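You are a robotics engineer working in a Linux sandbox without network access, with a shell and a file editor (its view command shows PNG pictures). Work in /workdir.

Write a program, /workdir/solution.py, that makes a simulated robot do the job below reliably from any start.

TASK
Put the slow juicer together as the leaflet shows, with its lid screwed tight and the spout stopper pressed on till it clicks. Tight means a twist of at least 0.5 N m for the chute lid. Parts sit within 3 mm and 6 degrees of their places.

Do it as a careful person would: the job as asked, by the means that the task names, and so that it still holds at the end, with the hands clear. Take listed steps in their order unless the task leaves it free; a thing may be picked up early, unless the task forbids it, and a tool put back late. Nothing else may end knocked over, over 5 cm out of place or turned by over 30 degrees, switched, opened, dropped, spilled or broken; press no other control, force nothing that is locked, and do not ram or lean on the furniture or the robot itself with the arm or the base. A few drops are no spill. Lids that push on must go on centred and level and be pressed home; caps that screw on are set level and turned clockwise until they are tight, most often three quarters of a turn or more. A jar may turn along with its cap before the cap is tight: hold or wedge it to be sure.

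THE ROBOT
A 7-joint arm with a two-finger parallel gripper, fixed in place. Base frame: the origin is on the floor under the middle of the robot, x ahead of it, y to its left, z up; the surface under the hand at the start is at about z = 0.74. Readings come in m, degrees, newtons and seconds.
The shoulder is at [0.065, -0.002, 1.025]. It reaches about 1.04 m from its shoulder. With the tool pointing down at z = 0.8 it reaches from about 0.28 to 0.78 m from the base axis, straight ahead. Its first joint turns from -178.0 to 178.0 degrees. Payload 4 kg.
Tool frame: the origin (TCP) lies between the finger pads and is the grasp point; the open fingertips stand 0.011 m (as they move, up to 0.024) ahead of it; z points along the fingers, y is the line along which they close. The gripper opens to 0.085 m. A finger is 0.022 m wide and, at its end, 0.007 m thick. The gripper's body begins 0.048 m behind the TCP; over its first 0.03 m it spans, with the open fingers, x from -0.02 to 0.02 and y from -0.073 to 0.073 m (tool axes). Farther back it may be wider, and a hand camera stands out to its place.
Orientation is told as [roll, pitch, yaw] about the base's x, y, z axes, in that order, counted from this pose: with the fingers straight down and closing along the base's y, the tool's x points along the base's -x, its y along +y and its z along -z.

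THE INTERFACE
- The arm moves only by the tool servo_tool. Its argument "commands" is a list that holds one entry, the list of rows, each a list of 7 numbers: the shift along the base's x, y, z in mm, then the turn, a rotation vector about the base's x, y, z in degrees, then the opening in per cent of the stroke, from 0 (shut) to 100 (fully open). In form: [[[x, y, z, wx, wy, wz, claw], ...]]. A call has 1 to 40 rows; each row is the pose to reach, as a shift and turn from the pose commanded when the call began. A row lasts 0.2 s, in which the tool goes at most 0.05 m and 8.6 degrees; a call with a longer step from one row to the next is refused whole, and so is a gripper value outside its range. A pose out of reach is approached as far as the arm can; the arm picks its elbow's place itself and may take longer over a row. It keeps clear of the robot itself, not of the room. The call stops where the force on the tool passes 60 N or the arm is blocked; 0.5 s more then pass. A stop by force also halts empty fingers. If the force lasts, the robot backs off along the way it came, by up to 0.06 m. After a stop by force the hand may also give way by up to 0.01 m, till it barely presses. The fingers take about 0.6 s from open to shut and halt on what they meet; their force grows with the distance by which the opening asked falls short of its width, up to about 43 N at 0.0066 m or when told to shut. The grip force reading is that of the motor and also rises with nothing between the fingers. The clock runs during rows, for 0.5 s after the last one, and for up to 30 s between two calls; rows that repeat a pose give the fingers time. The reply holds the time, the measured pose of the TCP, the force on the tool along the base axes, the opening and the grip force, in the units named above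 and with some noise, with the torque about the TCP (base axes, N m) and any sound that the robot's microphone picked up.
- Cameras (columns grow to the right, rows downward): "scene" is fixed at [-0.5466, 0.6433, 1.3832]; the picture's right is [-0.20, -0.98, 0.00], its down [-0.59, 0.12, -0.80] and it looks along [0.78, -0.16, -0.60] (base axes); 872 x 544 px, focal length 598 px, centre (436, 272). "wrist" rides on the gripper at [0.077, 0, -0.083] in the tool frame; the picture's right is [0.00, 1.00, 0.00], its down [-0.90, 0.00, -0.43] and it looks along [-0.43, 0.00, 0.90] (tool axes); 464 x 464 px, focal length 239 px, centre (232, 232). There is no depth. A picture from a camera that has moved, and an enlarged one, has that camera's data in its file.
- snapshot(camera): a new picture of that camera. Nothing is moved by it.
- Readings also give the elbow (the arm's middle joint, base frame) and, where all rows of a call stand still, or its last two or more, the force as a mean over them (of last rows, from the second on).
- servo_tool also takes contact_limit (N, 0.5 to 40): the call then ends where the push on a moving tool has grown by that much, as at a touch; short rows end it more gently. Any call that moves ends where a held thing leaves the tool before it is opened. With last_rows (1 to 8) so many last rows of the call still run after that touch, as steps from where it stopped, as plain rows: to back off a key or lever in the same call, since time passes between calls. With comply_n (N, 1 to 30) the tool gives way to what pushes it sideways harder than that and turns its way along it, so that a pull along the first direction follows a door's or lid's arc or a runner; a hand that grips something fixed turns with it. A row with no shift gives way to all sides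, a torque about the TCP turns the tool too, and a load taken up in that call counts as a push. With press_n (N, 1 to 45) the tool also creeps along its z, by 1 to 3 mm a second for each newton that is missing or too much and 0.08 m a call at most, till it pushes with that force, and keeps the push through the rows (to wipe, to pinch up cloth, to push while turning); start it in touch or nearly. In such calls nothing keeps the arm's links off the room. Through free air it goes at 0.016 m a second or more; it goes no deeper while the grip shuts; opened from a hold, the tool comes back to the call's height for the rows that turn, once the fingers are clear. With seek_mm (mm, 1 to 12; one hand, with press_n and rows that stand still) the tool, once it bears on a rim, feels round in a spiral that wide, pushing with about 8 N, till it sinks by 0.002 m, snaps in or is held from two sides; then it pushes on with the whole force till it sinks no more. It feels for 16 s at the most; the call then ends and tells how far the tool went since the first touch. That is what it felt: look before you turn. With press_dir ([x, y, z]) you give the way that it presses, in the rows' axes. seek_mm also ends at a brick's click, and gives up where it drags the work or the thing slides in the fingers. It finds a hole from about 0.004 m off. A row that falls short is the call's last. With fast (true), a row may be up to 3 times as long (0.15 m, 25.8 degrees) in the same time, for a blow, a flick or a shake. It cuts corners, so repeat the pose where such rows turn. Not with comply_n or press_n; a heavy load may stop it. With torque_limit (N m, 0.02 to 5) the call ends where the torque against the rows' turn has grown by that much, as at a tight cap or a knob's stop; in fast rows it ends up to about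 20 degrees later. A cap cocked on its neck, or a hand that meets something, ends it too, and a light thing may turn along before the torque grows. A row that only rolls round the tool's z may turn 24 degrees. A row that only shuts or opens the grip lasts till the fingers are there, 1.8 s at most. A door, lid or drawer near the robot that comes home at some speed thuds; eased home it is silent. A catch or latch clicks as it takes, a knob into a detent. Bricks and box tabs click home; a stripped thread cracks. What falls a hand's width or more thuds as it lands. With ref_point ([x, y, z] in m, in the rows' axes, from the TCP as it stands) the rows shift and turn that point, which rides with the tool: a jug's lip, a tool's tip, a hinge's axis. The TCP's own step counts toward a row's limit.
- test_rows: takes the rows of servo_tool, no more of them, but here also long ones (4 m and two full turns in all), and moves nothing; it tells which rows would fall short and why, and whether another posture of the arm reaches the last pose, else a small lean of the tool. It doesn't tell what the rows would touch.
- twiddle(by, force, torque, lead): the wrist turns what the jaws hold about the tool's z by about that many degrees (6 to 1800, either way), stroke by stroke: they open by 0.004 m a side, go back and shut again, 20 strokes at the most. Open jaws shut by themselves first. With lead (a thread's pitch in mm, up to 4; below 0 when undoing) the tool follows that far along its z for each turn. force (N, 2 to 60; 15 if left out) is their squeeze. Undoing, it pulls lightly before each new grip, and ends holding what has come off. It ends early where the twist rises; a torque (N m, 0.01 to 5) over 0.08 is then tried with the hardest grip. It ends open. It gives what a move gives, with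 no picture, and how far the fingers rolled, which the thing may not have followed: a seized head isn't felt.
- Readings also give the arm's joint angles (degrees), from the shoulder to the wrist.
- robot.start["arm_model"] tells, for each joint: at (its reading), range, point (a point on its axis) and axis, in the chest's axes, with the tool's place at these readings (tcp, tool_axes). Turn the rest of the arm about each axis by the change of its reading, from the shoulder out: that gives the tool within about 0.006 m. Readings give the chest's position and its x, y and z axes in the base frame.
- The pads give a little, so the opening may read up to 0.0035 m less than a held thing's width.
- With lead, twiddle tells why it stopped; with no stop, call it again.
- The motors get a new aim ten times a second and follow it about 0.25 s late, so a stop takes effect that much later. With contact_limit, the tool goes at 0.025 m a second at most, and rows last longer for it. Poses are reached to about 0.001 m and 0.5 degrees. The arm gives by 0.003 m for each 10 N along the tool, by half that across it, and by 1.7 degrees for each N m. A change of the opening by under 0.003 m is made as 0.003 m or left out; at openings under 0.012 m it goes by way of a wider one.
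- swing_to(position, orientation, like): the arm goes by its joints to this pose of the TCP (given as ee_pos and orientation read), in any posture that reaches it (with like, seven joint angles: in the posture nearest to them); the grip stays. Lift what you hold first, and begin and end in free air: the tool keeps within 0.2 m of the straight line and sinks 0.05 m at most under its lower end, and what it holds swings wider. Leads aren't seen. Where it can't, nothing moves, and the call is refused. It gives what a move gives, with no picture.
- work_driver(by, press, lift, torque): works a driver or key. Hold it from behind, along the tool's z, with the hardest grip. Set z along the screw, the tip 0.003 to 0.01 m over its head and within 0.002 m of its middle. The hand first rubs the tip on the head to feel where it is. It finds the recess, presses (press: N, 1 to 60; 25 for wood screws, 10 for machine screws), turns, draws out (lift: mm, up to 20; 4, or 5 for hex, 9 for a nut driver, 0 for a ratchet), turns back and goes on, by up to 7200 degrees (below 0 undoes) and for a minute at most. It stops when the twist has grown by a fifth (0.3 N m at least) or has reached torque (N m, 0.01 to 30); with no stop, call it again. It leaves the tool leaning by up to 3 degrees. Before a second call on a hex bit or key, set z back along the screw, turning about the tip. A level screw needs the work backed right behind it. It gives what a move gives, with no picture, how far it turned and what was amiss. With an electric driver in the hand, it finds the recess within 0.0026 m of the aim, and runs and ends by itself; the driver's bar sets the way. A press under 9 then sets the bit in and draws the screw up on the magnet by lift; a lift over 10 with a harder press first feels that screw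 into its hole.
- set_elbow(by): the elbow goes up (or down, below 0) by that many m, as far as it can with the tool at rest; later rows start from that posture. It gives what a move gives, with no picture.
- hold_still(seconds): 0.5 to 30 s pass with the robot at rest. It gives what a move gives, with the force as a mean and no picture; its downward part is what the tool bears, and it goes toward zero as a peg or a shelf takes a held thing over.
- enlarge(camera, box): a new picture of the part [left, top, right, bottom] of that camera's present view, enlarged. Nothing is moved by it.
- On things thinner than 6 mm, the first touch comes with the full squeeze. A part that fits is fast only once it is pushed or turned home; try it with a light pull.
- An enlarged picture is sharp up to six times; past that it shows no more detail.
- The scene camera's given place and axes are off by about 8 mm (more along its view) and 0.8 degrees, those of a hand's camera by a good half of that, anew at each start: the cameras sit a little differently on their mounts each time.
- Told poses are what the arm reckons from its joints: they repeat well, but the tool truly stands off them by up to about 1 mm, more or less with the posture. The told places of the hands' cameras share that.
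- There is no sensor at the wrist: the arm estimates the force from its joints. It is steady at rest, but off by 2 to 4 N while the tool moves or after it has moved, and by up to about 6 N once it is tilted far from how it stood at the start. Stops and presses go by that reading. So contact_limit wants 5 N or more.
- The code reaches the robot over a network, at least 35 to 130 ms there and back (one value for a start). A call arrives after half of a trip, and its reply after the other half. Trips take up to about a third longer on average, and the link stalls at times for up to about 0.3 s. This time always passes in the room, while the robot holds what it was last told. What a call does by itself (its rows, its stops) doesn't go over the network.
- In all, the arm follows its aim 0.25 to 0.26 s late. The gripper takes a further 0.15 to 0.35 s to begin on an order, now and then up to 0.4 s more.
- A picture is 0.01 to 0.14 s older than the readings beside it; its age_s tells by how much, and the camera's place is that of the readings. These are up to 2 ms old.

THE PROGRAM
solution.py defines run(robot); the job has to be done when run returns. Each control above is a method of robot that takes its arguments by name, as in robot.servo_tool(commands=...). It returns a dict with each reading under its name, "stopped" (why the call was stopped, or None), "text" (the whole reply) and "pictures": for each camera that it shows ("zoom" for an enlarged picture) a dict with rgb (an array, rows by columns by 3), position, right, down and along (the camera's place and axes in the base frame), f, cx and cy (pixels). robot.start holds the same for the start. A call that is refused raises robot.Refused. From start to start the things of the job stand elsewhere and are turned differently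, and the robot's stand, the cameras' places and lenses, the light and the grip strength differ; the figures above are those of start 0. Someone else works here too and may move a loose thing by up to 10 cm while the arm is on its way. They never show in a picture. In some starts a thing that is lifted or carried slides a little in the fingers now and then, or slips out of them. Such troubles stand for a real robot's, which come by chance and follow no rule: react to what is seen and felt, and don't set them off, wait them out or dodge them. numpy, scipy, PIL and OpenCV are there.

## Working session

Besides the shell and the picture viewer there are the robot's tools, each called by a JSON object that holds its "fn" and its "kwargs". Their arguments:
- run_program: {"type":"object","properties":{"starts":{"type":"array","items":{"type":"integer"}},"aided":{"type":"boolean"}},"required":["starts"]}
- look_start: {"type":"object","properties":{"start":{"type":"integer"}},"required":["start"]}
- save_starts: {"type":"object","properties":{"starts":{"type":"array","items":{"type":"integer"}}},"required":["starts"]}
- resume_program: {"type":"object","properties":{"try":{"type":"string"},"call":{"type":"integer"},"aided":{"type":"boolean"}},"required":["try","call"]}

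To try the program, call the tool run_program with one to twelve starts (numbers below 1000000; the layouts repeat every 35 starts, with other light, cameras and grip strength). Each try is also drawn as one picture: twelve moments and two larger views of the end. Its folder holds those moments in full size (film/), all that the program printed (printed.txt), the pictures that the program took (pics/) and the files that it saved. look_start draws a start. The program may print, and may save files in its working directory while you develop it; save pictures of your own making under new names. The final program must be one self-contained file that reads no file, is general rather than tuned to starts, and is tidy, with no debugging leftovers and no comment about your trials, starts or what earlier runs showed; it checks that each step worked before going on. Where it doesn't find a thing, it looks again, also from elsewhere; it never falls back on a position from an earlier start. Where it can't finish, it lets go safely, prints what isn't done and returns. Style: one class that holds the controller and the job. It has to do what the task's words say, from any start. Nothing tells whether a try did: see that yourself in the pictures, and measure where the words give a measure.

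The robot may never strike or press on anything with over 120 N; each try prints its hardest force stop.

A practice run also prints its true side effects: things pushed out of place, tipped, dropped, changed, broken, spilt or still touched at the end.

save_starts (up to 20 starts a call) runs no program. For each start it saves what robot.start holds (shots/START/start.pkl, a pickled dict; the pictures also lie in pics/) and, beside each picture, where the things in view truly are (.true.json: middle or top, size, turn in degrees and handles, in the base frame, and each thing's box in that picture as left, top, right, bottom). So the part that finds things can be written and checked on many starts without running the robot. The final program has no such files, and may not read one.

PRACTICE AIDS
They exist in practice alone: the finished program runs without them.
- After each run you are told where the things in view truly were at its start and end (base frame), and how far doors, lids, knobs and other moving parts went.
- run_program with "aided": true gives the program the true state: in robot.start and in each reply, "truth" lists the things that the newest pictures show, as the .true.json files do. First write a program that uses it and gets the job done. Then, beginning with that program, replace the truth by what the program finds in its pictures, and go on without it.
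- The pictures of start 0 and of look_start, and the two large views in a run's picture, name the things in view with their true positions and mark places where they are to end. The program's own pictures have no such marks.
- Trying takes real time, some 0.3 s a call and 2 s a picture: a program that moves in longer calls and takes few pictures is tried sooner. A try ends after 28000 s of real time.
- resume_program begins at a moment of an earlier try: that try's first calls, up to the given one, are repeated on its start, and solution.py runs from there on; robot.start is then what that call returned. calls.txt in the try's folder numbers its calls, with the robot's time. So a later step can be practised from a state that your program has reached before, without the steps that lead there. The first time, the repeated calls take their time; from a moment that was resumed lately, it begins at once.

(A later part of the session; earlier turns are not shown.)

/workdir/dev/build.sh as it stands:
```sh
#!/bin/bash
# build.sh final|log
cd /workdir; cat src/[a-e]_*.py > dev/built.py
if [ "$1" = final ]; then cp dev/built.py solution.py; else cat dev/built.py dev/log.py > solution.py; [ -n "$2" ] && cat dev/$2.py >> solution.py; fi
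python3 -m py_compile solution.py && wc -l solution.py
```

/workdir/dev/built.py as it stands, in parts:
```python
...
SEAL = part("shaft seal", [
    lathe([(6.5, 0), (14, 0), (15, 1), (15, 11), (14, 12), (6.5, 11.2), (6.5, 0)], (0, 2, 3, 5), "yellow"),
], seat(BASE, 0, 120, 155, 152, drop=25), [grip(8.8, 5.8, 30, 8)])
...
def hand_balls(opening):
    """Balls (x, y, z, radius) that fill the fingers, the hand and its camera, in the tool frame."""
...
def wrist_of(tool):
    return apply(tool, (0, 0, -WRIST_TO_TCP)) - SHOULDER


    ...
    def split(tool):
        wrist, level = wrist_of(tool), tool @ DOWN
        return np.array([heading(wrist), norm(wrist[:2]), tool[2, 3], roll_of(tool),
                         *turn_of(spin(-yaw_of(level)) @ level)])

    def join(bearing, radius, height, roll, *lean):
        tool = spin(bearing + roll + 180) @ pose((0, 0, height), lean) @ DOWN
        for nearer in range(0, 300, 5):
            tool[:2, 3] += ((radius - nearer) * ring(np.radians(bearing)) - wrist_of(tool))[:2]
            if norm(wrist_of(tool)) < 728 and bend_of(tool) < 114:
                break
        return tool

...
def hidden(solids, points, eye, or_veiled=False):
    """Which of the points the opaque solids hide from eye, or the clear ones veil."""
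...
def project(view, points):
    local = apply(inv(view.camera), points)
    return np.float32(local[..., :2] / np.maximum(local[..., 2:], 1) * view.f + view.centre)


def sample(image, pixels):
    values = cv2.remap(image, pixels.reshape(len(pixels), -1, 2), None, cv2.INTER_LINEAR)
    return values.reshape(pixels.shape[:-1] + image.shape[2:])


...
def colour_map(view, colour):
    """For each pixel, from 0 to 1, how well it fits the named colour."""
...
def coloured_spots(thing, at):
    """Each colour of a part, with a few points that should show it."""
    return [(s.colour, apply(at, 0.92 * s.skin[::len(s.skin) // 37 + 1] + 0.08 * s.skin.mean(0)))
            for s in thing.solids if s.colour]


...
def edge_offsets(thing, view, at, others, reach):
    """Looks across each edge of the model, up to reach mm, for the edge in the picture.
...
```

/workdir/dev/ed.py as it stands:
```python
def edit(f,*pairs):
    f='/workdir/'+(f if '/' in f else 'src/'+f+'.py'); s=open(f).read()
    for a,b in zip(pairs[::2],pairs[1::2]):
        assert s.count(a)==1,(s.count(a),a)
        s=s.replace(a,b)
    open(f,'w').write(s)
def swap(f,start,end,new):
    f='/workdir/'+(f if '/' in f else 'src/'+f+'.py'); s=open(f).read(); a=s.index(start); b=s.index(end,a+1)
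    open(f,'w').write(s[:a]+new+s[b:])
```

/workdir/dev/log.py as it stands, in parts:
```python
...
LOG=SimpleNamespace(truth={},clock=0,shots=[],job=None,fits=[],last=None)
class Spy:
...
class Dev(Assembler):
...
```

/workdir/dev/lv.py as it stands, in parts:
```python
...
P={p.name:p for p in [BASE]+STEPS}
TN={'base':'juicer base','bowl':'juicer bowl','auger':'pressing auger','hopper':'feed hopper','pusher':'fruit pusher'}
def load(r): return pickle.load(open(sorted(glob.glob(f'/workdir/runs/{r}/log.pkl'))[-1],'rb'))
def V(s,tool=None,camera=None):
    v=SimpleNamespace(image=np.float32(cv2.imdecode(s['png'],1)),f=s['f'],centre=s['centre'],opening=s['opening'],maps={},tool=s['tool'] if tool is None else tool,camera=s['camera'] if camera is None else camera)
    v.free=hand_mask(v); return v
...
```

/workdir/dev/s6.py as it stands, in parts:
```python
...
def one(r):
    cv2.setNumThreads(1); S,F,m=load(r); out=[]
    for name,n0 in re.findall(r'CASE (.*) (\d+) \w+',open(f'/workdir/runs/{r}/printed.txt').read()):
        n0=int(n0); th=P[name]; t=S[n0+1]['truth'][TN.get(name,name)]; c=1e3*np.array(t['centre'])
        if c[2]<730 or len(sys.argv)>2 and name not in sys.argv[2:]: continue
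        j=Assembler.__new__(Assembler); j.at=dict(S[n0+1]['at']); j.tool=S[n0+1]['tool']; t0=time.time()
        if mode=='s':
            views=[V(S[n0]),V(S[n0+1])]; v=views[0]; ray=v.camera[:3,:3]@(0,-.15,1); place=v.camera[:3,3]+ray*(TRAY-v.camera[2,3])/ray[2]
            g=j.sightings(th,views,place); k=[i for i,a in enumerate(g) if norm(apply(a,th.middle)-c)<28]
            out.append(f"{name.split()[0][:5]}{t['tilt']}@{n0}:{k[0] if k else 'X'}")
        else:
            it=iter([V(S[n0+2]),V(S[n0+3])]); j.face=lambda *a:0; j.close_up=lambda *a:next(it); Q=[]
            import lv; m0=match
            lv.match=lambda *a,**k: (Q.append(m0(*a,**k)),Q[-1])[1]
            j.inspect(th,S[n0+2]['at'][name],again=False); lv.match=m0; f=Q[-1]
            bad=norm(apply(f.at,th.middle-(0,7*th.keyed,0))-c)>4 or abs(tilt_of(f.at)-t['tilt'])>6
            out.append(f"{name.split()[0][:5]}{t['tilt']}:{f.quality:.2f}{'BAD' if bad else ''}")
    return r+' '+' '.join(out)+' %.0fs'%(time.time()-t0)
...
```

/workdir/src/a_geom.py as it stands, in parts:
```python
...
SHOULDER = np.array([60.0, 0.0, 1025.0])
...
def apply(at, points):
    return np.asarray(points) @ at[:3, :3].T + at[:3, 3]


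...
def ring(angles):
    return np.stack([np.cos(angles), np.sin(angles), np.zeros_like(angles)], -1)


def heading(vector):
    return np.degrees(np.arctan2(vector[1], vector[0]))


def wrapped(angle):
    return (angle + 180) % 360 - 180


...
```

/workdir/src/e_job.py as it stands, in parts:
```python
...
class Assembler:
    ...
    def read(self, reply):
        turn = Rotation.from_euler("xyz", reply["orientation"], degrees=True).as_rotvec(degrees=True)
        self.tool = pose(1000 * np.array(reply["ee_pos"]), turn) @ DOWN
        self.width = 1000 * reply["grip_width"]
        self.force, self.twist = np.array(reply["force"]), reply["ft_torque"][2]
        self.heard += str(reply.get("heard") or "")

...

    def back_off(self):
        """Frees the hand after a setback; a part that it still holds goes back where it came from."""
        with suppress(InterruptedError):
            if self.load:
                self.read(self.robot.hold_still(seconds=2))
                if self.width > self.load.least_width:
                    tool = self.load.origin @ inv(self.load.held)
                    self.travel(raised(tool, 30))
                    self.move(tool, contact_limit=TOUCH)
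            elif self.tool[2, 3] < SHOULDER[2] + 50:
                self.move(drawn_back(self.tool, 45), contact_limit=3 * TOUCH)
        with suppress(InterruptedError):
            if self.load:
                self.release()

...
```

View /workdir/tmp/a.png

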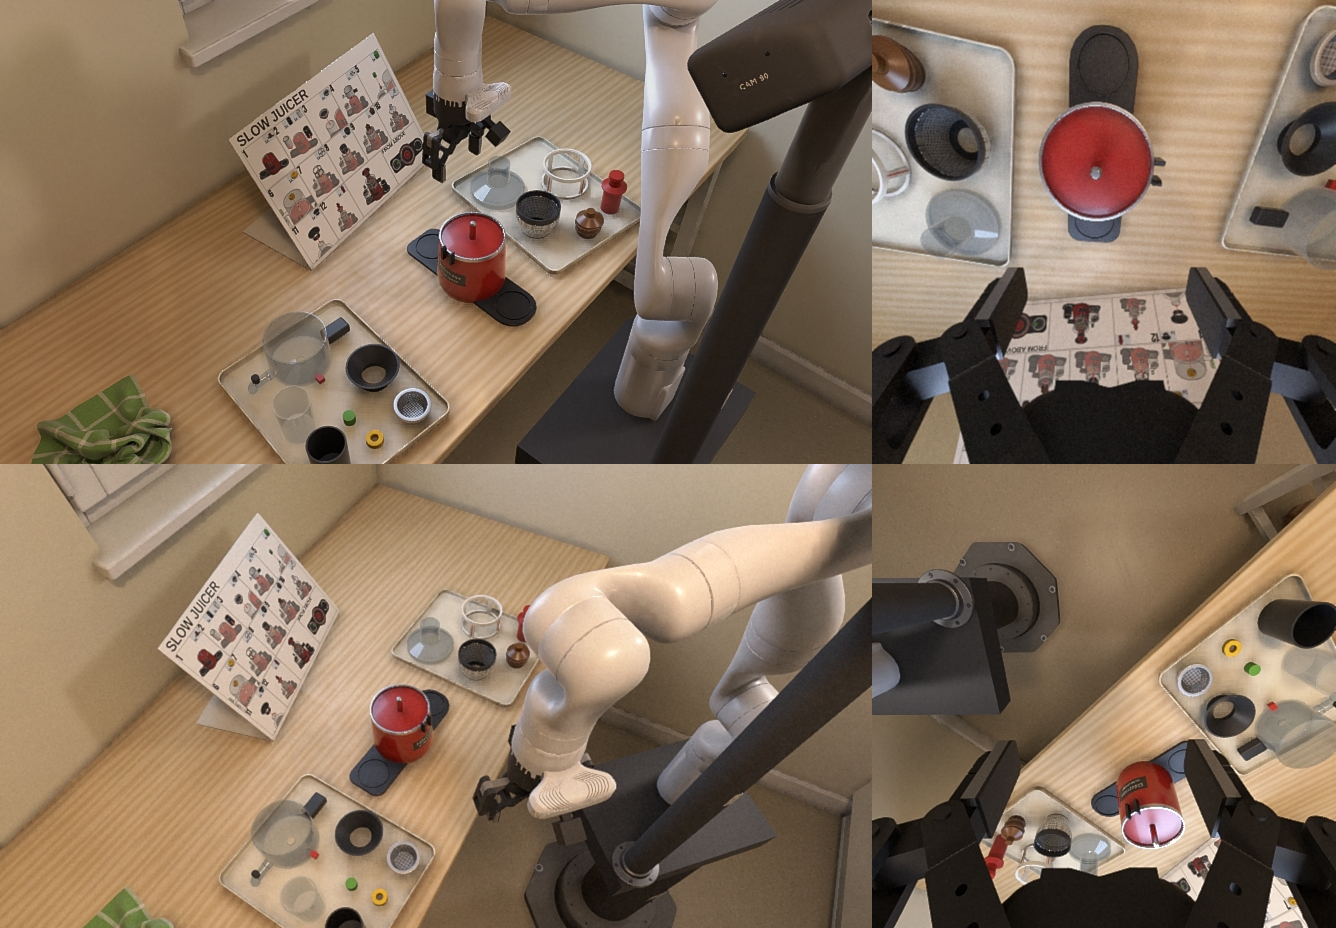

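```bash
cd /workdir && dev/py - <<'E'
from ed import *
edit('e_job','''    def back_off(self):''','''    def straighten(self):
        """Swings the arm by its joints into a plain posture, elbow up, high over the table."""
        bearing = float(np.clip(heading(wrist_of(self.tool)), -50, 50))
        position = (SHOULDER + 420 * ring(np.radians(bearing)) + (0, 0, 90)) / 1000
        with suppress(self.robot.Refused):
            self.read(self.robot.swing_to(position=position.tolist(), orientation=[0, 0, wrapped(bearing + 180)],
                                          like=[bearing, 20, 0, 70, 0, 90, 0]))

    def back_off(self):''')
E
cat > dev/x6.py <<'E'
_run=run
def job(j):
    print(LOG.last['joint angles'])
    bearing = float(np.clip(heading(wrist_of(j.tool)), -50, 50))
    position = (SHOULDER + 420 * ring(np.radians(bearing)) + (0, 0, 90)) / 1000
    try:
        r=j.robot.swing_to(position=position.tolist(), orientation=[0, 0, wrapped(bearing + 180)],like=[bearing, 20, 0, 70, 0, 90, 0]); j.read(r); print('SW',r['text'][:200].replace('\n',' '),r['joint angles'])
    except j.robot.Refused as e: print('SW REFUSED',e)
def run(robot):
    LOG.job=j=Dev(Spy(robot)); job(j)
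E
dev/build.sh log x6
```

```text
1371 solution.py
```

{"fn": "run_program", "kwargs": {"starts": [41,124,47,70,15,76], "aided": true}}

```text
start 41: the program ran to its end; ended at 8 s after 1 calls; force stops 0; side effects: none; picture: runs/036_start41/film.png
truly, at the start (base frame, m): juicer base middle [0.449, -0.013, 0.817], turned 176.0 degrees; juice cup middle [0.456, 0.429, 0.786], turned -97.0 degrees; pulp cup middle [0.36, 0.443, 0.786], turned -97.0 degrees; foam sieve middle [0.334, 0.282, 0.756], turned -97.0 degrees; juicer bowl middle [0.549, 0.338, 0.781], turned -97.0 degrees; shaft seal middle [0.344, 0.363, 0.75], turned -97.0 degrees; wiper cage middle [0.463, -0.353, 0.773], turned -101.0 degrees; strainer basket middle [0.431, -0.204, 0.777], turned -101.0 degrees; pressing auger middle [0.345, -0.263, 0.774], turned -101.0 degrees; feed hopper middle [0.43, 0.276, 0.764], turned -97.0 degrees; fruit pusher middle [0.347, -0.35, 0.792], turned -101.0 degrees; spout stopper middle [0.403, 0.364, 0.753], turned -97.0 degrees; chute lid middle [0.561, -0.241, 0.784], turned -101.0 degrees; juicer leaflet middle [0.818, -0.023, 0.873], turned -84.0 degrees; juicer tray middle [0.462, -0.281, 0.748], turned -101.0 degrees
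truly, at the end (base frame, m): juicer base middle [0.449, -0.013, 0.817], turned 176.0 degrees; juice cup middle [0.456, 0.429, 0.786], turned -97.0 degrees; pulp cup middle [0.36, 0.443, 0.786], turned -97.0 degrees; foam sieve middle [0.334, 0.282, 0.756], turned -97.0 degrees; juicer bowl middle [0.549, 0.338, 0.781], turned -97.0 degrees; shaft seal middle [0.344, 0.363, 0.75], turned -97.0 degrees; wiper cage middle [0.463, -0.353, 0.773], turned -101.0 degrees; strainer basket middle [0.431, -0.204, 0.777], turned -101.0 degrees; pressing auger middle [0.345, -0.263, 0.774], turned -101.0 degrees; feed hopper middle [0.43, 0.276, 0.764], turned -97.0 degrees; fruit pusher middle [0.347, -0.35, 0.792], turned -101.0 degrees; spout stopper middle [0.403, 0.364, 0.753], turned -97.0 degrees; chute lid middle [0.561, -0.241, 0.784], turned -101.0 degrees; juicer leaflet middle [0.818, -0.023, 0.873], turned -84.0 degrees
[128.6, -46.4, 84.6, 92.1, 46.2, 92.4, 136.0]
SW clock: 7.6 ee_pos: [0.4802, -0.0059, 1.1154] orientation: [0.0, -0.3, 179.4] force: [-1.2, 0.5, -1.4] ft_torque: [-0.03, -0.09, -0.05] grip_width: 0.0853 grasp_force: 0.1 joint angles: [-3.2, 14.9, -3 [-3.2, 14.9, -3.1, 76.3, 0.8, 89.1, -0.4]

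start 124: the program ran to its end; ended at 8 s after 1 calls; force stops 0; side effects: none; picture: runs/036_start124/film.png
truly, at the start (base frame, m): juicer base middle [0.458, 0.09, 0.817], turned 167.0 degrees; juice cup middle [0.423, 0.531, 0.786], turned -90.0 degrees; pulp cup middle [0.326, 0.533, 0.786], turned -90.0 degrees; foam sieve middle [0.319, 0.369, 0.756], turned -90.0 degrees; juicer bowl middle [0.526, 0.452, 0.781], turned -90.0 degrees; shaft seal middle [0.32, 0.451, 0.75], turned -90.0 degrees; wiper cage middle [0.485, -0.26, 0.773], turned -90.0 degrees; strainer basket middle [0.425, -0.12, 0.777], turned -90.0 degrees; pressing auger middle [0.352, -0.195, 0.774], turned -90.0 degrees; feed hopper middle [0.415, 0.376, 0.764], turned -90.0 degrees; fruit pusher middle [0.37, -0.28, 0.792], turned -90.0 degrees; spout stopper middle [0.378, 0.459, 0.753], turned -90.0 degrees; chute lid middle [0.56, -0.132, 0.784], turned -90.0 degrees; juicer tray middle [0.47, -0.19, 0.748], turned -90.0 degrees
truly, at the end (base frame, m): juicer base middle [0.458, 0.09, 0.817], turned 167.0 degrees; juice cup middle [0.423, 0.531, 0.786], turned -90.0 degrees; pulp cup middle [0.326, 0.533, 0.786], turned -90.0 degrees; foam sieve middle [0.319, 0.369, 0.756], turned -90.0 degrees; juicer bowl middle [0.526, 0.452, 0.781], turned -90.0 degrees; shaft seal middle [0.32, 0.451, 0.75], turned -90.0 degrees; wiper cage middle [0.485, -0.26, 0.773], turned -90.0 degrees; strainer basket middle [0.425, -0.12, 0.777], turned -90.0 degrees; pressing auger middle [0.352, -0.195, 0.774], turned -90.0 degrees; feed hopper middle [0.415, 0.376, 0.764], turned -90.0 degrees; fruit pusher middle [0.37, -0.28, 0.792], turned -90.0 degrees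; spout stopper middle [0.378, 0.459, 0.753], turned -90.0 degrees; chute lid middle [0.56, -0.132, 0.784], turned -90.0 degrees; juicer tray middle [0.47, -0.19, 0.748], turned -90.0 degrees
[126.6, -41.6, 79.1, 84.8, 41.6, 101.1, 138.7]
SW clock: 7.8 ee_pos: [0.48, -0.0074, 1.1147] orientation: [0.2, -0.1, 179.0] force: [-0.6, -0.7, -1.0] ft_torque: [-0.11, -0.29, 0.13] grip_width: 0.0853 grasp_force: 0.0 joint angles: [-2.6, 14.7, -2.2 [-2.6, 14.7, -2.2, 76.6, 0.8, 88.8, -0.5]

start 47: the program ran to its end; ended at 5 s after 1 calls; force stops 0; side effects: none; picture: runs/036_start47/film.png
truly, at the start (base frame, m): juicer base middle [0.349, 0.521, 0.817], turned -51.0 degrees; juice cup middle [0.05, 0.784, 0.786], turned -48.0 degrees; pulp cup middle [-0.024, 0.721, 0.786], turned -48.0 degrees; foam sieve middle [0.08, 0.594, 0.756], turned -48.0 degrees; juicer bowl middle [0.179, 0.793, 0.781], turned -48.0 degrees; shaft seal middle [0.026, 0.655, 0.75], turned -48.0 degrees; wiper cage middle [0.624, 0.241, 0.773], turned -47.0 degrees; strainer basket middle [0.485, 0.304, 0.777], turned -47.0 degrees; pressing auger middle [0.482, 0.199, 0.774], turned -47.0 degrees; feed hopper middle [0.148, 0.663, 0.764], turned -48.0 degrees; fruit pusher middle [0.553, 0.149, 0.792], turned -47.0 degrees; spout stopper middle [0.064, 0.7, 0.753], turned -48.0 degrees; chute lid middle [0.593, 0.386, 0.784], turned -47.0 degrees
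truly, at the end (base frame, m): juicer base middle [0.349, 0.521, 0.817], turned -51.0 degrees; juice cup middle [0.05, 0.784, 0.786], turned -48.0 degrees; pulp cup middle [-0.024, 0.721, 0.786], turned -48.0 degrees; foam sieve middle [0.08, 0.594, 0.756], turned -48.0 degrees; juicer bowl middle [0.179, 0.793, 0.781], turned -48.0 degrees; shaft seal middle [0.026, 0.655, 0.75], turned -48.0 degrees; wiper cage middle [0.624, 0.241, 0.773], turned -47.0 degrees; strainer basket middle [0.485, 0.304, 0.777], turned -47.0 degrees; pressing auger middle [0.482, 0.199, 0.774], turned -47.0 degrees; feed hopper middle [0.148, 0.663, 0.764], turned -48.0 degrees; fruit pusher middle [0.553, 0.149, 0.792], turned -47.0 degrees; spout stopper middle [0.064, 0.7, 0.753], turned -48.0 degrees; chute lid middle [0.593, 0.386, 0.784], turned -47.0 degrees; juicer tray middle [0.566, 0.283, 0.748], turned -47.0 degrees
[93.1, 17.1, -7.2, 79.7, 2.1, 83.3, 79.8]
SW clock: 4.8 ee_pos: [0.33, 0.322, 1.1151] orientation: [-0.1, 0.0, -130.0] force: [0.0, -0.8, -2.5] ft_torque: [-0.01, -0.12, 0.16] grip_width: 0.0852 grasp_force: 0.1 joint angles: [49.9, 14.5, 0.2, 7 [49.9, 14.5, 0.2, 76.8, -0.1, 88.6, 0.3]

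start 70: the program ran to its end; ended at 4 s after 1 calls; force stops 0; side effects: none; picture: runs/036_start70/film.png
truly, at the start (base frame, m): juicer base middle [0.235, 0.514, 0.817], turned 27.0 degrees; juice cup middle [-0.053, 0.732, 0.786], turned -44.0 degrees; pulp cup middle [-0.122, 0.664, 0.786], turned -44.0 degrees; foam sieve middle [-0.009, 0.545, 0.756], turned -44.0 degrees; juicer bowl middle [0.075, 0.751, 0.781], turned -44.0 degrees; shaft seal middle [-0.068, 0.602, 0.75], turned -44.0 degrees; wiper cage middle [0.523, 0.226, 0.773], turned -61.0 degrees; strainer basket middle [0.403, 0.319, 0.777], turned -61.0 degrees; pressing auger middle [0.375, 0.218, 0.774], turned -61.0 degrees; feed hopper middle [0.053, 0.618, 0.764], turned -44.0 degrees; fruit pusher middle [0.432, 0.153, 0.792], turned -61.0 degrees; spout stopper middle [-0.033, 0.649, 0.753], turned -44.0 degrees; chute lid middle [0.526, 0.375, 0.784], turned -61.0 degrees; juicer bowl tray middle [0.015, 0.687, 0.748], turned -44.0 degrees
truly, at the end (base frame, m): juicer base middle [0.235, 0.514, 0.817], turned 27.0 degrees; juice cup middle [-0.053, 0.732, 0.786], turned -44.0 degrees; pulp cup middle [-0.122, 0.664, 0.786], turned -44.0 degrees; foam sieve middle [-0.009, 0.545, 0.756], turned -44.0 degrees; juicer bowl middle [0.075, 0.751, 0.781], turned -44.0 degrees; shaft seal middle [-0.068, 0.602, 0.75], turned -44.0 degrees; wiper cage middle [0.523, 0.226, 0.773], turned -61.0 degrees; strainer basket middle [0.403, 0.319, 0.777], turned -61.0 degrees; pressing auger middle [0.375, 0.218, 0.774], turned -61.0 degrees; feed hopper middle [0.053, 0.618, 0.764], turned -44.0 degrees; fruit pusher middle [0.432, 0.153, 0.792], turned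 -61.0 degrees; spout stopper middle [-0.033, 0.649, 0.753], turned -44.0 degrees; chute lid middle [0.526, 0.375, 0.784], turned -61.0 degrees; juicer tray middle [0.476, 0.28, 0.748], turned -61.0 degrees
[91.9, 26.0, -27.9, 75.7, 11.9, 81.2, 60.8]
SW clock: 3.8 ee_pos: [0.3303, 0.3218, 1.115] orientation: [-0.1, -0.1, -130.0] force: [0.2, 1.1, 1.4] ft_torque: [-0.05, -0.02, -0.11] grip_width: 0.0853 grasp_force: 0.0 joint angles: [49.4, 14.7, -0.4 [49.4, 14.7, -0.4, 76.6, 0.0, 88.8, 0.2]

start 15: the program ran to its end; ended at 7 s after 1 calls; force stops 0; side effects: none; picture: runs/036_start15/film.png
truly, at the start (base frame, m): juicer base middle [0.446, 0.034, 0.817], turned 167.0 degrees; juice cup middle [0.436, 0.434, 0.786], turned -84.0 degrees; pulp cup middle [0.34, 0.425, 0.786], turned -84.0 degrees; foam sieve middle [0.351, 0.262, 0.756], turned -84.0 degrees; juicer bowl middle [0.547, 0.367, 0.781], turned -84.0 degrees; shaft seal middle [0.342, 0.343, 0.75], turned -84.0 degrees; wiper cage middle [0.477, -0.373, 0.773], turned -81.0 degrees; strainer basket middle [0.395, -0.245, 0.777], turned -81.0 degrees; pressing auger middle [0.335, -0.33, 0.774], turned -81.0 degrees; feed hopper middle [0.446, 0.279, 0.764], turned -84.0 degrees; fruit pusher middle [0.367, -0.412, 0.792], turned -81.0 degrees; spout stopper middle [0.399, 0.357, 0.753], turned -84.0 degrees; chute lid middle [0.531, -0.235, 0.784], turned -81.0 degrees; juicer leaflet middle [0.839, -0.003, 0.873], turned -97.0 degrees
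truly, at the end (base frame, m): juicer base middle [0.446, 0.034, 0.817], turned 167.0 degrees; juice cup middle [0.436, 0.434, 0.786], turned -84.0 degrees; pulp cup middle [0.34, 0.425, 0.786], turned -84.0 degrees; foam sieve middle [0.351, 0.262, 0.756], turned -84.0 degrees; juicer bowl middle [0.547, 0.367, 0.781], turned -84.0 degrees; shaft seal middle [0.342, 0.343, 0.75], turned -84.0 degrees; wiper cage middle [0.477, -0.373, 0.773], turned -81.0 degrees; strainer basket middle [0.395, -0.245, 0.777], turned -81.0 degrees; pressing auger middle [0.335, -0.33, 0.774], turned -81.0 degrees; feed hopper middle [0.446, 0.279, 0.764], turned -84.0 degrees; fruit pusher middle [0.367, -0.412, 0.792], turned -81.0 degrees; spout stopper middle [0.399, 0.357, 0.753], turned -84.0 degrees; chute lid middle [0.531, -0.235, 0.784], turned -81.0 degrees
[-43.6, 42.2, -94.6, 87.2, 42.3, 95.1, 132.1]
SW clock: 7.4 ee_pos: [0.4779, 0.0371, 1.115] orientation: [0.0, 0.0, -174.8] force: [0.5, 1.4, -0.8] ft_torque: [-0.27, 0.22, -0.19] grip_width: 0.0853 grasp_force: 0.1 joint angles: [2.9, 14.6, -2.8, 7 [2.9, 14.6, -2.8, 76.9, 0.7, 88.5, -0.4]

start 76: the program ran to its end; ended at 8 s after 1 calls; force stops 0; side effects: none; picture: runs/036_start76/film.png
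truly, at the start (base frame, m): juicer base middle [0.449, -0.013, 0.817], turned 176.0 degrees; juice cup middle [0.457, 0.429, 0.786], turned -97.0 degrees; pulp cup middle [0.361, 0.443, 0.786], turned -97.0 degrees; foam sieve middle [0.334, 0.281, 0.756], turned -97.0 degrees; juicer bowl middle [0.549, 0.338, 0.781], turned -97.0 degrees; shaft seal middle [0.344, 0.363, 0.75], turned -97.0 degrees; wiper cage middle [0.463, -0.353, 0.773], turned -101.0 degrees; strainer basket middle [0.431, -0.204, 0.777], turned -101.0 degrees; pressing auger middle [0.345, -0.264, 0.774], turned -101.0 degrees; feed hopper middle [0.43, 0.276, 0.764], turned -97.0 degrees; fruit pusher middle [0.347, -0.35, 0.792], turned -101.0 degrees; spout stopper middle [0.403, 0.363, 0.753], turned -97.0 degrees; chute lid middle [0.561, -0.241, 0.784], turned -101.0 degrees; juicer tray middle [0.462, -0.281, 0.748], turned -101.0 degrees
truly, at the end (base frame, m): juicer base middle [0.449, -0.013, 0.817], turned 176.0 degrees; juice cup middle [0.457, 0.429, 0.786], turned -97.0 degrees; pulp cup middle [0.361, 0.443, 0.786], turned -97.0 degrees; foam sieve middle [0.334, 0.281, 0.756], turned -97.0 degrees; juicer bowl middle [0.549, 0.338, 0.781], turned -97.0 degrees; shaft seal middle [0.344, 0.363, 0.75], turned -97.0 degrees; wiper cage middle [0.463, -0.353, 0.773], turned -101.0 degrees; strainer basket middle [0.431, -0.204, 0.777], turned -101.0 degrees; pressing auger middle [0.345, -0.264, 0.774], turned -101.0 degrees; feed hopper middle [0.43, 0.276, 0.764], turned -97.0 degrees; fruit pusher middle [0.347, -0.35, 0.792], turned -101.0 degrees; spout stopper middle [0.403, 0.363, 0.753], turned -97.0 degrees; chute lid middle [0.561, -0.241, 0.784], turned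 -101.0 degrees; juicer tray middle [0.462, -0.281, 0.748], turned -101.0 degrees
[-17.4, 26.4, 28.1, 72.7, -12.2, 83.7, -135.8]
SW clock: 7.5 ee_pos: [0.4081, -0.2351, 1.1149] orientation: [-0.1, -0.1, 145.8] force: [-0.3, -0.7, 1.8] ft_torque: [0.24, -0.12, -0.1] grip_width: 0.0851 grasp_force: 0.0 joint angles: [-38.8, 14.9, -6 [-38.8, 14.9, -6.2, 76.5, 1.5, 88.8, -1.5]
```

```bash
cd /workdir && sed -n '/^SHAFT SEAL/,$p' runs/033_start43/printed.txt | head -24 | cut -c1-140; sed -n '/DROP foam/,$p' runs/033_start38/printed.txt | head -26 | cut -c1-170; grep -h "TRUE MOVE juicer base" runs/0[23]*/printed.txt | grep -E "[0-9]{2}\. " | head
```

```text
SHAFT SEAL 435.5
  plan shaft seal cost 0.8 z8.8 lean 0 tool 0/0 roll -3/-8 seat True tilt 0 0.0s
    #75 c260 pick shaft seal q0.80 s1.0 e[ 0.8 -0.  -0.4] t0/0
    #76 c263 pick shaft seal q0.78 s1.0 e[ 0.4 -0.1  0.1] t0/0
    #77 c266 pick shaft seal q0.76 s1.0 e[0.5 0.3 0.2] t0/0
    #78 c271 measure_load shaft seal q0.74 s0.7 e[ 0.8 -0.9 -0.3] t1/0
    #79 c273 measure_load shaft seal q0.74 s0.7 e[ 0.4 -1.   0.4] t0/1
  lowered shaft seal 28.1 F[ 0.3 -1.7  9.9]
    #80 c281 best_near shaft seal q0.18 s0.9 e[ 0.5 -0.5 -0.4] t1/1
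    #81 c281 inspect shaft seal q0.24 s0.9 e[ 0.5 -0.5 -0.4] t1/1
    #82 c281 best_near shaft seal q0.24 s0.9 e[ 0.5 -0.5 -0.4] t1/1
  SEARCH shaft seal [275.7 466.4 888.1] 472.2
    #83 c289 best_near shaft seal q0.27 s0.5 e[ -83.5  -92.  -116.8] t78/1
    #84 c289 inspect shaft seal q0.28 s0.6 e[ -87.   -93.7 -113.9] t73/1
    #85 c289 best_near shaft seal q0.32 s0.5 e[ -79.8 -100.  -116.6] t107/1
    #86 c301 best_near shaft seal q0.16 s1.0 e[ 0.9 -0.2  0.7] t137/1
    #87 c301 inspect shaft seal q0.27 s0.9 e[ 0.2 -0.7 -1.4] t0/1
    #88 c301 best_near shaft seal q0.27 s0.9 e[ 0.2 -0.7 -1.4] t0/1
    #89 c305 best_near shaft seal q0.00 s1.0 e[-100.7 -125.7 -107.5] t98/1
    #90 c305 inspect shaft seal q0.01 s0.6 e[ -87.9 -106.1 -149.7] t73/1
    #91 c305 best_near shaft seal q0.03 s0.6 e[ -88.9 -105.7 -150.6] t69/1
    #92 c313 best_near shaft seal q0.00 s1.0 e[-26.1  13.3   5.6] t19/1
    #93 c313 inspect shaft seal q0.44 s0.5 e[ -2.8  -4.  -10.8] t160/1
    #94 c313 best_near shaft seal q0.44 s0.5 e[ -2.7  -4.  -10.7] t159/1
  DROP foam sieve from [430.6 572.5 887.6] w 0.0 ([0.391, 0.692, 0.752], 180, array([-134.5, -124.4,   11.9]))
Trying again: the foam sieve slipped.
    #29 c101 best_near foam sieve q0.24 s1.0 e[  47.4 -124.8  110.2] t9/180
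    #30 c101 inspect foam sieve q0.41 s1.0 e[  38.8 -121.8   -4.8] t3/180
    #31 c101 best_near foam sieve q0.42 s1.0 e[  38.8 -121.8   -4.7] t3/180
    #32 c105 best_near foam sieve q0.43 s1.0 e[  38.5 -121.6   -7.2] t5/180
    #33 c105 inspect foam sieve q0.46 s1.0 e[  38.7 -121.7   -5.9] t14/180
    #34 c105 best_near foam sieve q0.47 s1.0 e[  38.8 -121.4   -4.6] t18/180
  SEARCH foam sieve [429.8 571.9 859.9] 158.2
    #35 c108 spot foam sieve q0.32 s1.0 e[ 2.4 -3.7  1.3] t0/180
    #36 c109 spot foam sieve q0.22 s1.0 e[-125.2   -0.9    4.5] t0/180
    #37 c110 spot foam sieve q0.14 s1.0 e[209.9  51.4   3.9] t0/180
    #38 c113 spot foam sieve q0.37 s1.0 e[-1.2 -2.5  0.9] t0/180
    #39 c117 best_near foam sieve q0.61 s1.0 e[0.6 0.5 0.3] t177/180
    #40 c117 inspect foam sieve q0.60 s1.0 e[0.6 0.4 0.2] t178/180
    #41 c117 best_near foam sieve q0.61 s1.0 e[0.5 0.6 0.3] t177/180
  plan foam sieve cost 65.7 z17 lean 125 tool 53/50 roll -48/97 seat False tilt 75 0.7s
    #42 c119 pick foam sieve q0.67 s1.0 e[1.  0.3 0.4] t177/180
Trying again: the way to the foam sieve is blocked.
   TRUE MOVE juicer base [-13. -11.   1.] 0 7.0
   TRUE MOVE juice cup [-20.   0.   1.] 0 7.0
   TRUE MOVE pulp cup [ -7. -24.   0.] 0 8.0
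    #43 c126 best_near foam sieve q0.62 s1.0 e[ 0.7 -0.1 -0.1] t179/180
    #44 c126 inspect foam sieve q0.62 s1.0 e[ 0.8  0.4 -0.1] t177/180
    #45 c126 best_near foam sieve q0.63 s1.0 e[ 0.7 -0.  -0.1] t179/180
  plan foam sieve cost 64.4 z17 lean 120 tool 61/50 roll -76/98 seat False tilt 70 0.7s
   TRUE MOVE juicer base [-13. -11.   1.] 0 7.0
```

```bash
cd /workdir && dev/py dev/lv.py 033_start43 82 033_start38 34 42 42+ 42++ && dev/py - <<'E'
from lv import *
S,F,m=load('033_start43'); f=F[82]
for n,t,c in f['views']:
    v=V(S[n],t,c); sp=coloured_spots(SEAL,f['at'])[0][1]; hsv=cv2.cvtColor(v.image/255,cv2.COLOR_RGB2HSV); x=sample(hsv,project(v,sp)); print(np.percentile(x,[10,50,90],axis=0).T, np.percentile(hsv[...,2],85))
S,F,m=load('033_start38'); n=F[42]['views'][0][0]; t=S[n]['tool']; print(t); at=S[n]['at']
cl=cKDTree(np.vstack([apply(a,P[k].skin) for k,a in at.items() if k!='foam sieve'])); B=hand_balls(84); print(cl.query(apply(t,B[:,:3]))[0]-B[:,3])
E
sed -n 116,124p runs/033_start38/calls.txt
```

```text
[[49.02 60.   60.71]
 [ 0.31  0.48  0.73]
 [ 0.85  1.    1.  ]] 0.9607843
[[40.82 59.67 60.49]
 [ 0.44  0.49  0.83]
 [ 0.69  1.    1.  ]] 0.74509805
[[  0.5    0.51   0.7  359.03]
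 [  0.33  -0.86   0.39 675.27]
 [  0.8    0.04  -0.6  880.  ]
 [  0.     0.     0.     1.  ]]
[ 57.81  53.59  49.59  65.3   64.13  61.08  42.58  46.01  48.49 120.1  131.92 124.91 119.67 138.17 131.33 126.34 115.28 115.71 115.63 138.71  63.33  53.45  74.46 102.56 135.24 170.42 205.55]
116 189.1 s servo_tool
117 189.2 s enlarge
118 198.7 s servo_tool
119 198.7 s enlarge
120 199.0 s snapshot
121 204.0 s servo_tool
122 207.6 s servo_tool
123 210.4 s servo_tool
124 210.5 s enlarge
```

View /workdir/tmp/a.png

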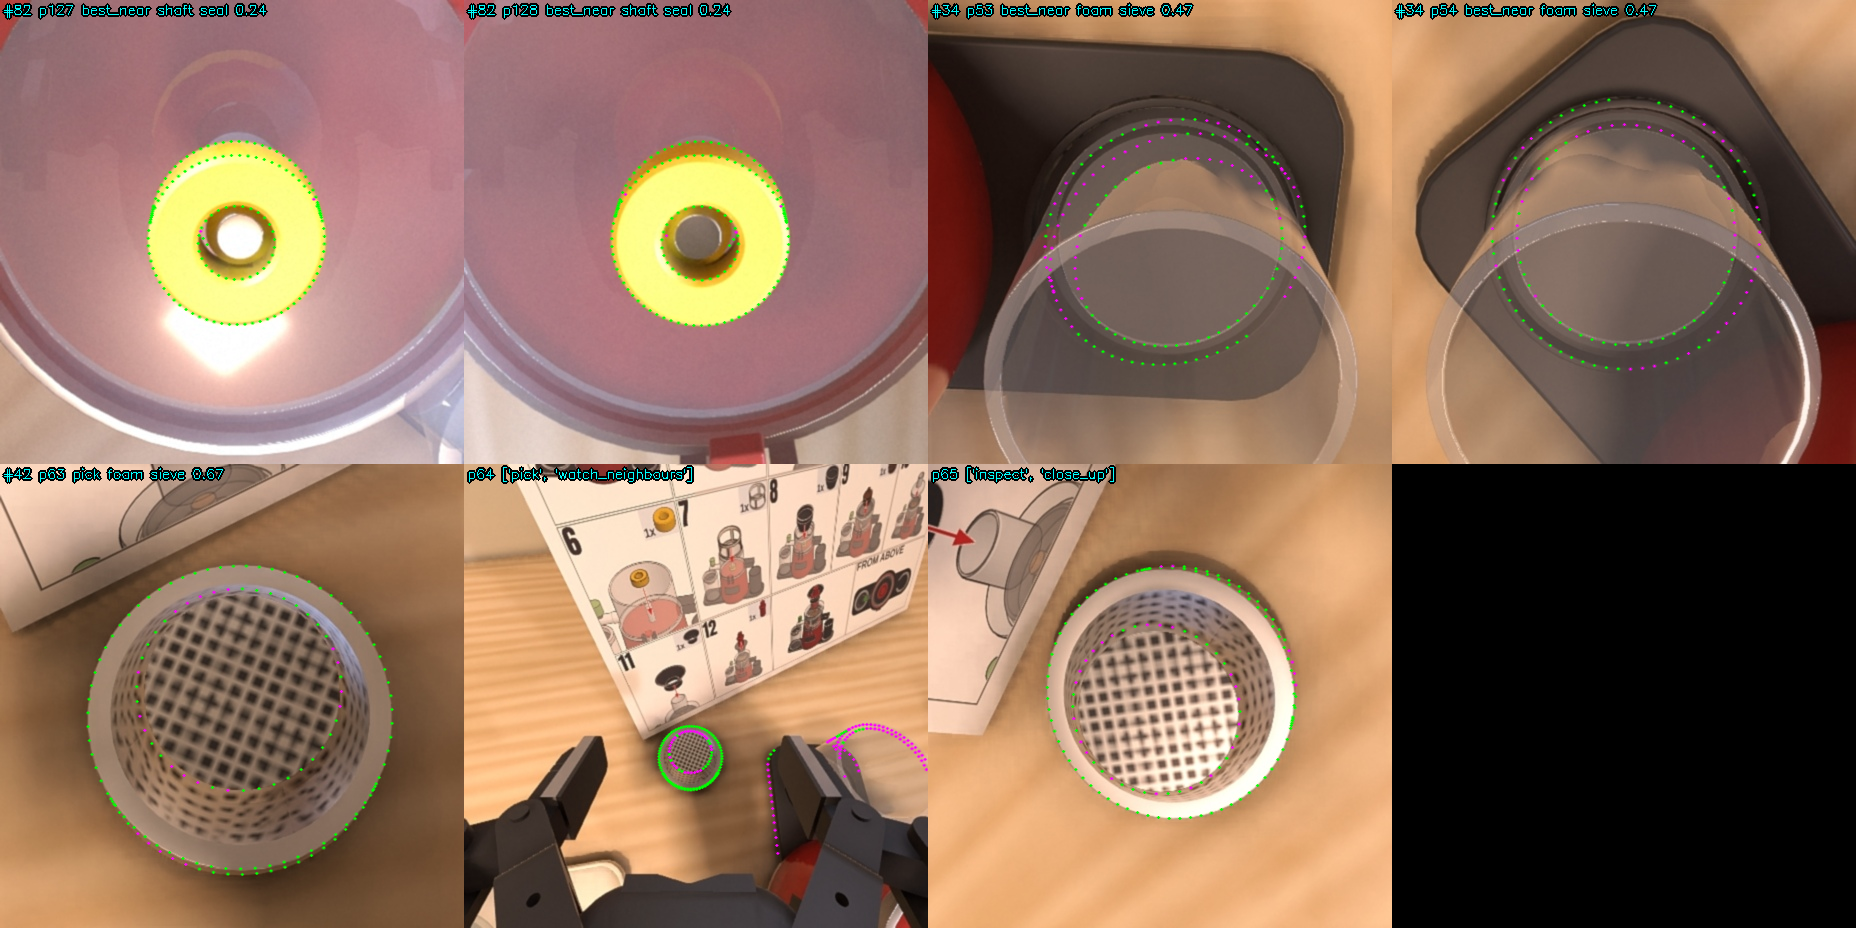

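```bash
cd /workdir && cat > dev/q3.py <<'E'
from lv import *
import os,collections,re
from multiprocessing import Pool
def one(r):
    cv2.setNumThreads(1); S,F,m=load(r); out=[]
    E={int(k):(np.array(e.split(),float),int(a),int(b)) for k,e,a,b in re.findall(r'#(\d+) .* e\[(.*)\] t(\d+)/(\d+)',open(f'/workdir/runs/{r}/printed.txt').read())}
    for k,f in enumerate(F):
        if k not in E or norm(E[k][0])>3.5 or abs(E[k][1]-E[k][2])>5: continue
        if k+1<len(F) and F[k+1]['views'][0][0]==f['views'][0][0]: continue
        th=P[f['name']]; views=[V(S[n],t,c) for n,t,c in f['views']]; others=[(P[n],x) for n,x in f['others']]
        num=0;den=5;colours=room=.02;at=f['at']
        for view in views:
            o=edge_offsets(th,view,at,others,1.); q=o.trust/(1+(o.offsets/max(.67,2*o.blur))**2)**2; num+=q@o.worth; den+=o.worth.sum()
            for colour, spots in coloured_spots(th, at):
                seen = np.ones(len(spots), bool)
                for other, where in others: seen &= ~hidden(other.solids, apply(inv(where), spots), apply(inv(where), view.camera[:3, 3]), True)
                colours += np.mean(seen * sample(colour_map(view, colour), project(view, spots))); room += np.mean(seen * sample(view.free, project(view, spots)))
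        out.append((f['name'],{'best_near':'inspect'}.get(f['who'],f['who']),num/den,colours/room,f'{r[1:3]}_{r[9:]}#{k}'))
    return out
R=sum(Pool(2).map(one,sorted(os.path.basename(os.path.dirname(d)) for d in glob.glob('/workdir/runs/'+sys.argv[1]+'/log.pkl'))),[])
for p in P:
    o=[]
    for who in ('spot','pick','measure_load','inspect'):
        X=sorted((r for r in R if r[0]==p and r[1]==who),key=lambda r:r[2])
        if X: o.append(f"{who[:4]} {X[0][2]:.2f}({X[0][4]}) {X[min(2,len(X)-1)][2]:.2f} m{X[len(X)//2][2]:.2f}")
    X=sorted((r for r in R if r[0]==p),key=lambda r:r[3])
    print(p[:9].ljust(9),' | '.join(o),'| col',*[f'{x[3]:.2f}{x[1][0]}({x[4]})' for x in X[:3]])
E
export OMP_NUM_THREADS=1 OPENBLAS_NUM_THREADS=1; dev/py dev/q3.py '03[0-3]*'
```

```text
base       | col 0.69f(30_7#0) 0.70f(32_40#0) 0.70f(32_53#0)
juice cup spot 0.59(30_17#18) 0.60 m0.66 | pick 0.52(33_52#30) 0.57 m0.65 | meas 0.54(33_43#32) 0.61 m0.73 | insp 0.40(33_35#19) 0.45 m0.66 | col 0.61i(31_3#33) 0.63i(30_3#22) 0.63i(31_16#20)
pulp cup  spot 0.68(33_37#13) 0.70 m0.76 | pick 0.63(33_48#32) 0.67 m0.76 | meas 0.63(30_10#25) 0.68 m0.76 | insp 0.55(30_3#29) 0.64 m0.76 | col 0.82s(32_45#14) 0.87s(33_38#13) 0.90s(30_3#16)
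foam siev spot 0.71(33_43#6) 0.72 m0.77 | pick 0.48(33_46#71) 0.55 m0.80 | meas 0.56(33_38#49) 0.64 m0.76 | insp 0.56(32_49#39) 0.58 m0.74 | col 0.40p(33_38#107) 0.41p(33_38#137) 0.43p(33_38#67)
bowl      spot 0.47(33_54#39) 0.52 m0.56 | pick 0.44(33_35#41) 0.47 m0.55 | meas 0.39(30_12#45) 0.43 m0.50 | insp 0.37(32_44#56) 0.48 m0.55 | col 0.46i(32_44#56) 0.47m(30_12#45) 0.49m(30_12#50)
spout sto spot 0.64(32_51#42) 0.74 m0.80 | pick 0.66(31_3#55) 0.68 m0.80 | meas 0.57(30_15#50) 0.65 m0.70 | insp 0.51(30_15#44) 0.57 m0.79 | col 0.75m(30_0#67) 0.80p(30_15#69) 0.84m(30_0#49)
shaft sea spot 0.42(31_16#50) 0.73 m0.79 | pick 0.69(31_0#49) 0.70 m0.77 | meas 0.69(33_50#59) 0.70 m0.72 | insp 0.60(30_3#56) 0.63 m0.78 | col 0.21i(33_43#82) 0.23i(33_43#88) 0.23i(33_43#109)
wiper cag spot 0.69(30_8#2) 0.69 m0.73 | pick 0.63(33_50#70) 0.65 m0.71 | meas 0.61(33_39#68) 0.65 m0.69 | insp 0.58(31_3#76) 0.63 m0.67 | col 0.85i(31_3#76) 0.87i(30_3#64) 0.89p(32_53#27)
strainer  spot 0.61(30_17#3) 0.68 m0.72 | pick 0.66(33_50#76) 0.66 m0.71 | meas 0.62(31_15#73) 0.62 m0.67 | insp 0.50(32_49#34) 0.59 m0.63 | col 0.66i(32_49#34) 0.88i(30_12#80) 0.90s(32_44#6)
auger     spot 0.54(32_40#5) 0.57 m0.64 | pick 0.63(30_8#76) 0.64 m0.68 | meas 0.53(30_8#91) 0.54 m0.58 | insp 0.52(31_3#90) 0.58 m0.63 | col 0.43m(30_11#79) 0.44m(30_11#80) 0.44p(33_50#82)
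chute lid spot 0.52(33_50#4) 0.57 m0.61 | pick 0.49(33_54#90) 0.50 m0.62 | meas 0.43(33_54#91) 0.43 m0.48 | insp 0.49(30_8#101) 0.52 m0.55 | col 0.71i(30_8#102) 0.73i(30_3#85) 0.74i(33_37#111)
hopper    spot 0.71(33_35#10) 0.73 m0.76 | pick 0.47(31_13#98) 0.64 m0.69 | meas 0.59(31_13#101) 0.62 m0.68 | insp 0.55(31_13#97) 0.57 m0.70 | col 0.76i(30_12#100) 0.80m(31_15#93) 0.81m(31_15#92)
pusher    spot 0.60(30_18#2) 0.62 m0.67 | pick 0.63(33_50#102) 0.66 m0.73 | meas 0.46(31_3#123) 0.53 m0.58 | insp 0.56(31_3#127) 0.59 m0.71 | col 0.86s(31_16#5) 0.87p(30_14#85) 0.87p(33_46#159)
```

```bash
cd /workdir && cat > dev/q4.py <<'E'
from lv import *
import os,collections,re
D=collections.defaultdict(list)
for d in sorted(glob.glob('/workdir/runs/03[0-3]*/log.pkl')):
    r=d.split('/')[-2]; S,F,m=load(r)
    E={int(k):(np.array(e.split(),float),int(a),int(b)) for k,e,a,b in re.findall(r'#(\d+) .* e\[(.*)\] t(\d+)/(\d+)',open(f'/workdir/runs/{r}/printed.txt').read())}
    for k,f in enumerate(F):
        if k not in E or norm(E[k][0])>3 or abs(E[k][1]-E[k][2])>5: continue
        th=P[f['name']]; n,t,c=f['views'][0]; v=V(S[n],t,c); hsv=cv2.cvtColor(v.image/255,cv2.COLOR_RGB2HSV); ref=np.percentile(hsv[...,2],85)
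        for col,sp in coloured_spots(th,f['at']):
            ok=sample(v.free,project(v,sp))>.99
            for o,w in f['others']: ok&=~hidden(P[o].solids,apply(inv(w),sp),apply(inv(w),c[:3,3]),True)
            if ok.sum()<6: continue
            x=sample(v.image,project(v,sp[ok])); x=cv2.cvtColor(x[None]/255,cv2.COLOR_RGB2HSV)[0]; x[:,0]=wrapped(x[:,0]); x=np.median(x,0); D[th.name,col].append((*x,x[2]/ref))
for k,x in D.items(): print(k[0][:9].ljust(9),k[1].ljust(6),*[' %s '%n+'/'.join(('%.0f' if n=='h' else '%.2f')%q for q in np.percentile(c,[0,3,50,97,100])) for n,c in zip('hsvr',np.array(x).T)])
E
dev/py dev/q4.py
```

```text
base      red     h -3/-2/3/5/5  s 0.57/0.59/0.67/0.82/0.83  v 0.48/0.51/0.66/0.77/0.81  r 0.68/0.68/0.76/0.81/0.83
base      black   h -90/-39/12/28/31  s 0.03/0.05/0.31/0.75/0.79  v 0.14/0.16/0.30/0.67/0.75  r 0.19/0.20/0.35/0.77/0.82
strainer  black   h -146/-132/8/27/30  s 0.04/0.06/0.12/0.31/0.39  v 0.09/0.13/0.21/0.31/0.33  r 0.16/0.19/0.27/0.37/0.40
wiper cag pale    h -29/1/28/37/40  s 0.05/0.07/0.19/0.30/0.39  v 0.35/0.43/0.67/0.88/0.99  r 0.49/0.51/0.79/0.95/0.99
chute lid pale    h -136/-72/23/44/105  s 0.03/0.05/0.11/0.24/0.26  v 0.35/0.38/0.55/0.68/0.79  r 0.44/0.47/0.65/0.77/0.81
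pusher    red     h 0/2/4/7/9  s 0.53/0.60/0.69/0.79/0.81  v 0.23/0.35/0.58/0.81/0.98  r 0.37/0.45/0.68/0.88/1.05
auger     brown   h 18/20/24/26/27  s 0.33/0.44/0.58/0.69/0.76  v 0.17/0.23/0.42/0.62/0.72  r 0.23/0.28/0.52/0.84/0.96
shaft sea yellow  h 34/35/41/58/60  s 0.46/0.54/0.79/0.87/0.92  v 0.32/0.36/0.72/1.00/1.00  r 0.44/0.51/0.97/1.61/1.76
spout sto green   h 74/78/88/99/105  s 0.44/0.49/0.57/0.65/0.74  v 0.13/0.19/0.42/0.74/0.99  r 0.21/0.29/0.56/0.96/1.12
foam siev pale    h -135/-20/19/31/33  s 0.08/0.09/0.17/0.28/0.37  v 0.22/0.30/0.44/0.67/0.83  r 0.35/0.37/0.51/0.77/0.91
hopper    black   h -142/-40/22/33/34  s 0.06/0.10/0.22/0.40/0.46  v 0.10/0.12/0.19/0.27/0.29  r 0.17/0.18/0.25/0.33/0.36
pulp cup  black   h -110/-2/20/33/34  s 0.00/0.15/0.30/0.48/0.59  v 0.02/0.04/0.12/0.27/0.37  r 0.03/0.06/0.14/0.32/0.37
bowl      black   h -149/-131/18/32/35  s 0.03/0.05/0.18/0.32/0.43  v 0.10/0.14/0.27/0.48/0.80  r 0.13/0.21/0.32/0.56/0.87
bowl      red     h -16/0/5/12/16  s 0.16/0.32/0.65/0.79/0.84  v 0.34/0.40/0.65/0.90/1.00  r 0.42/0.50/0.78/0.97/1.04
juice cup pale    h -64/-10/29/38/40  s 0.04/0.06/0.24/0.39/0.40  v 0.27/0.37/0.63/0.86/1.00  r 0.43/0.47/0.84/0.92/1.00
```

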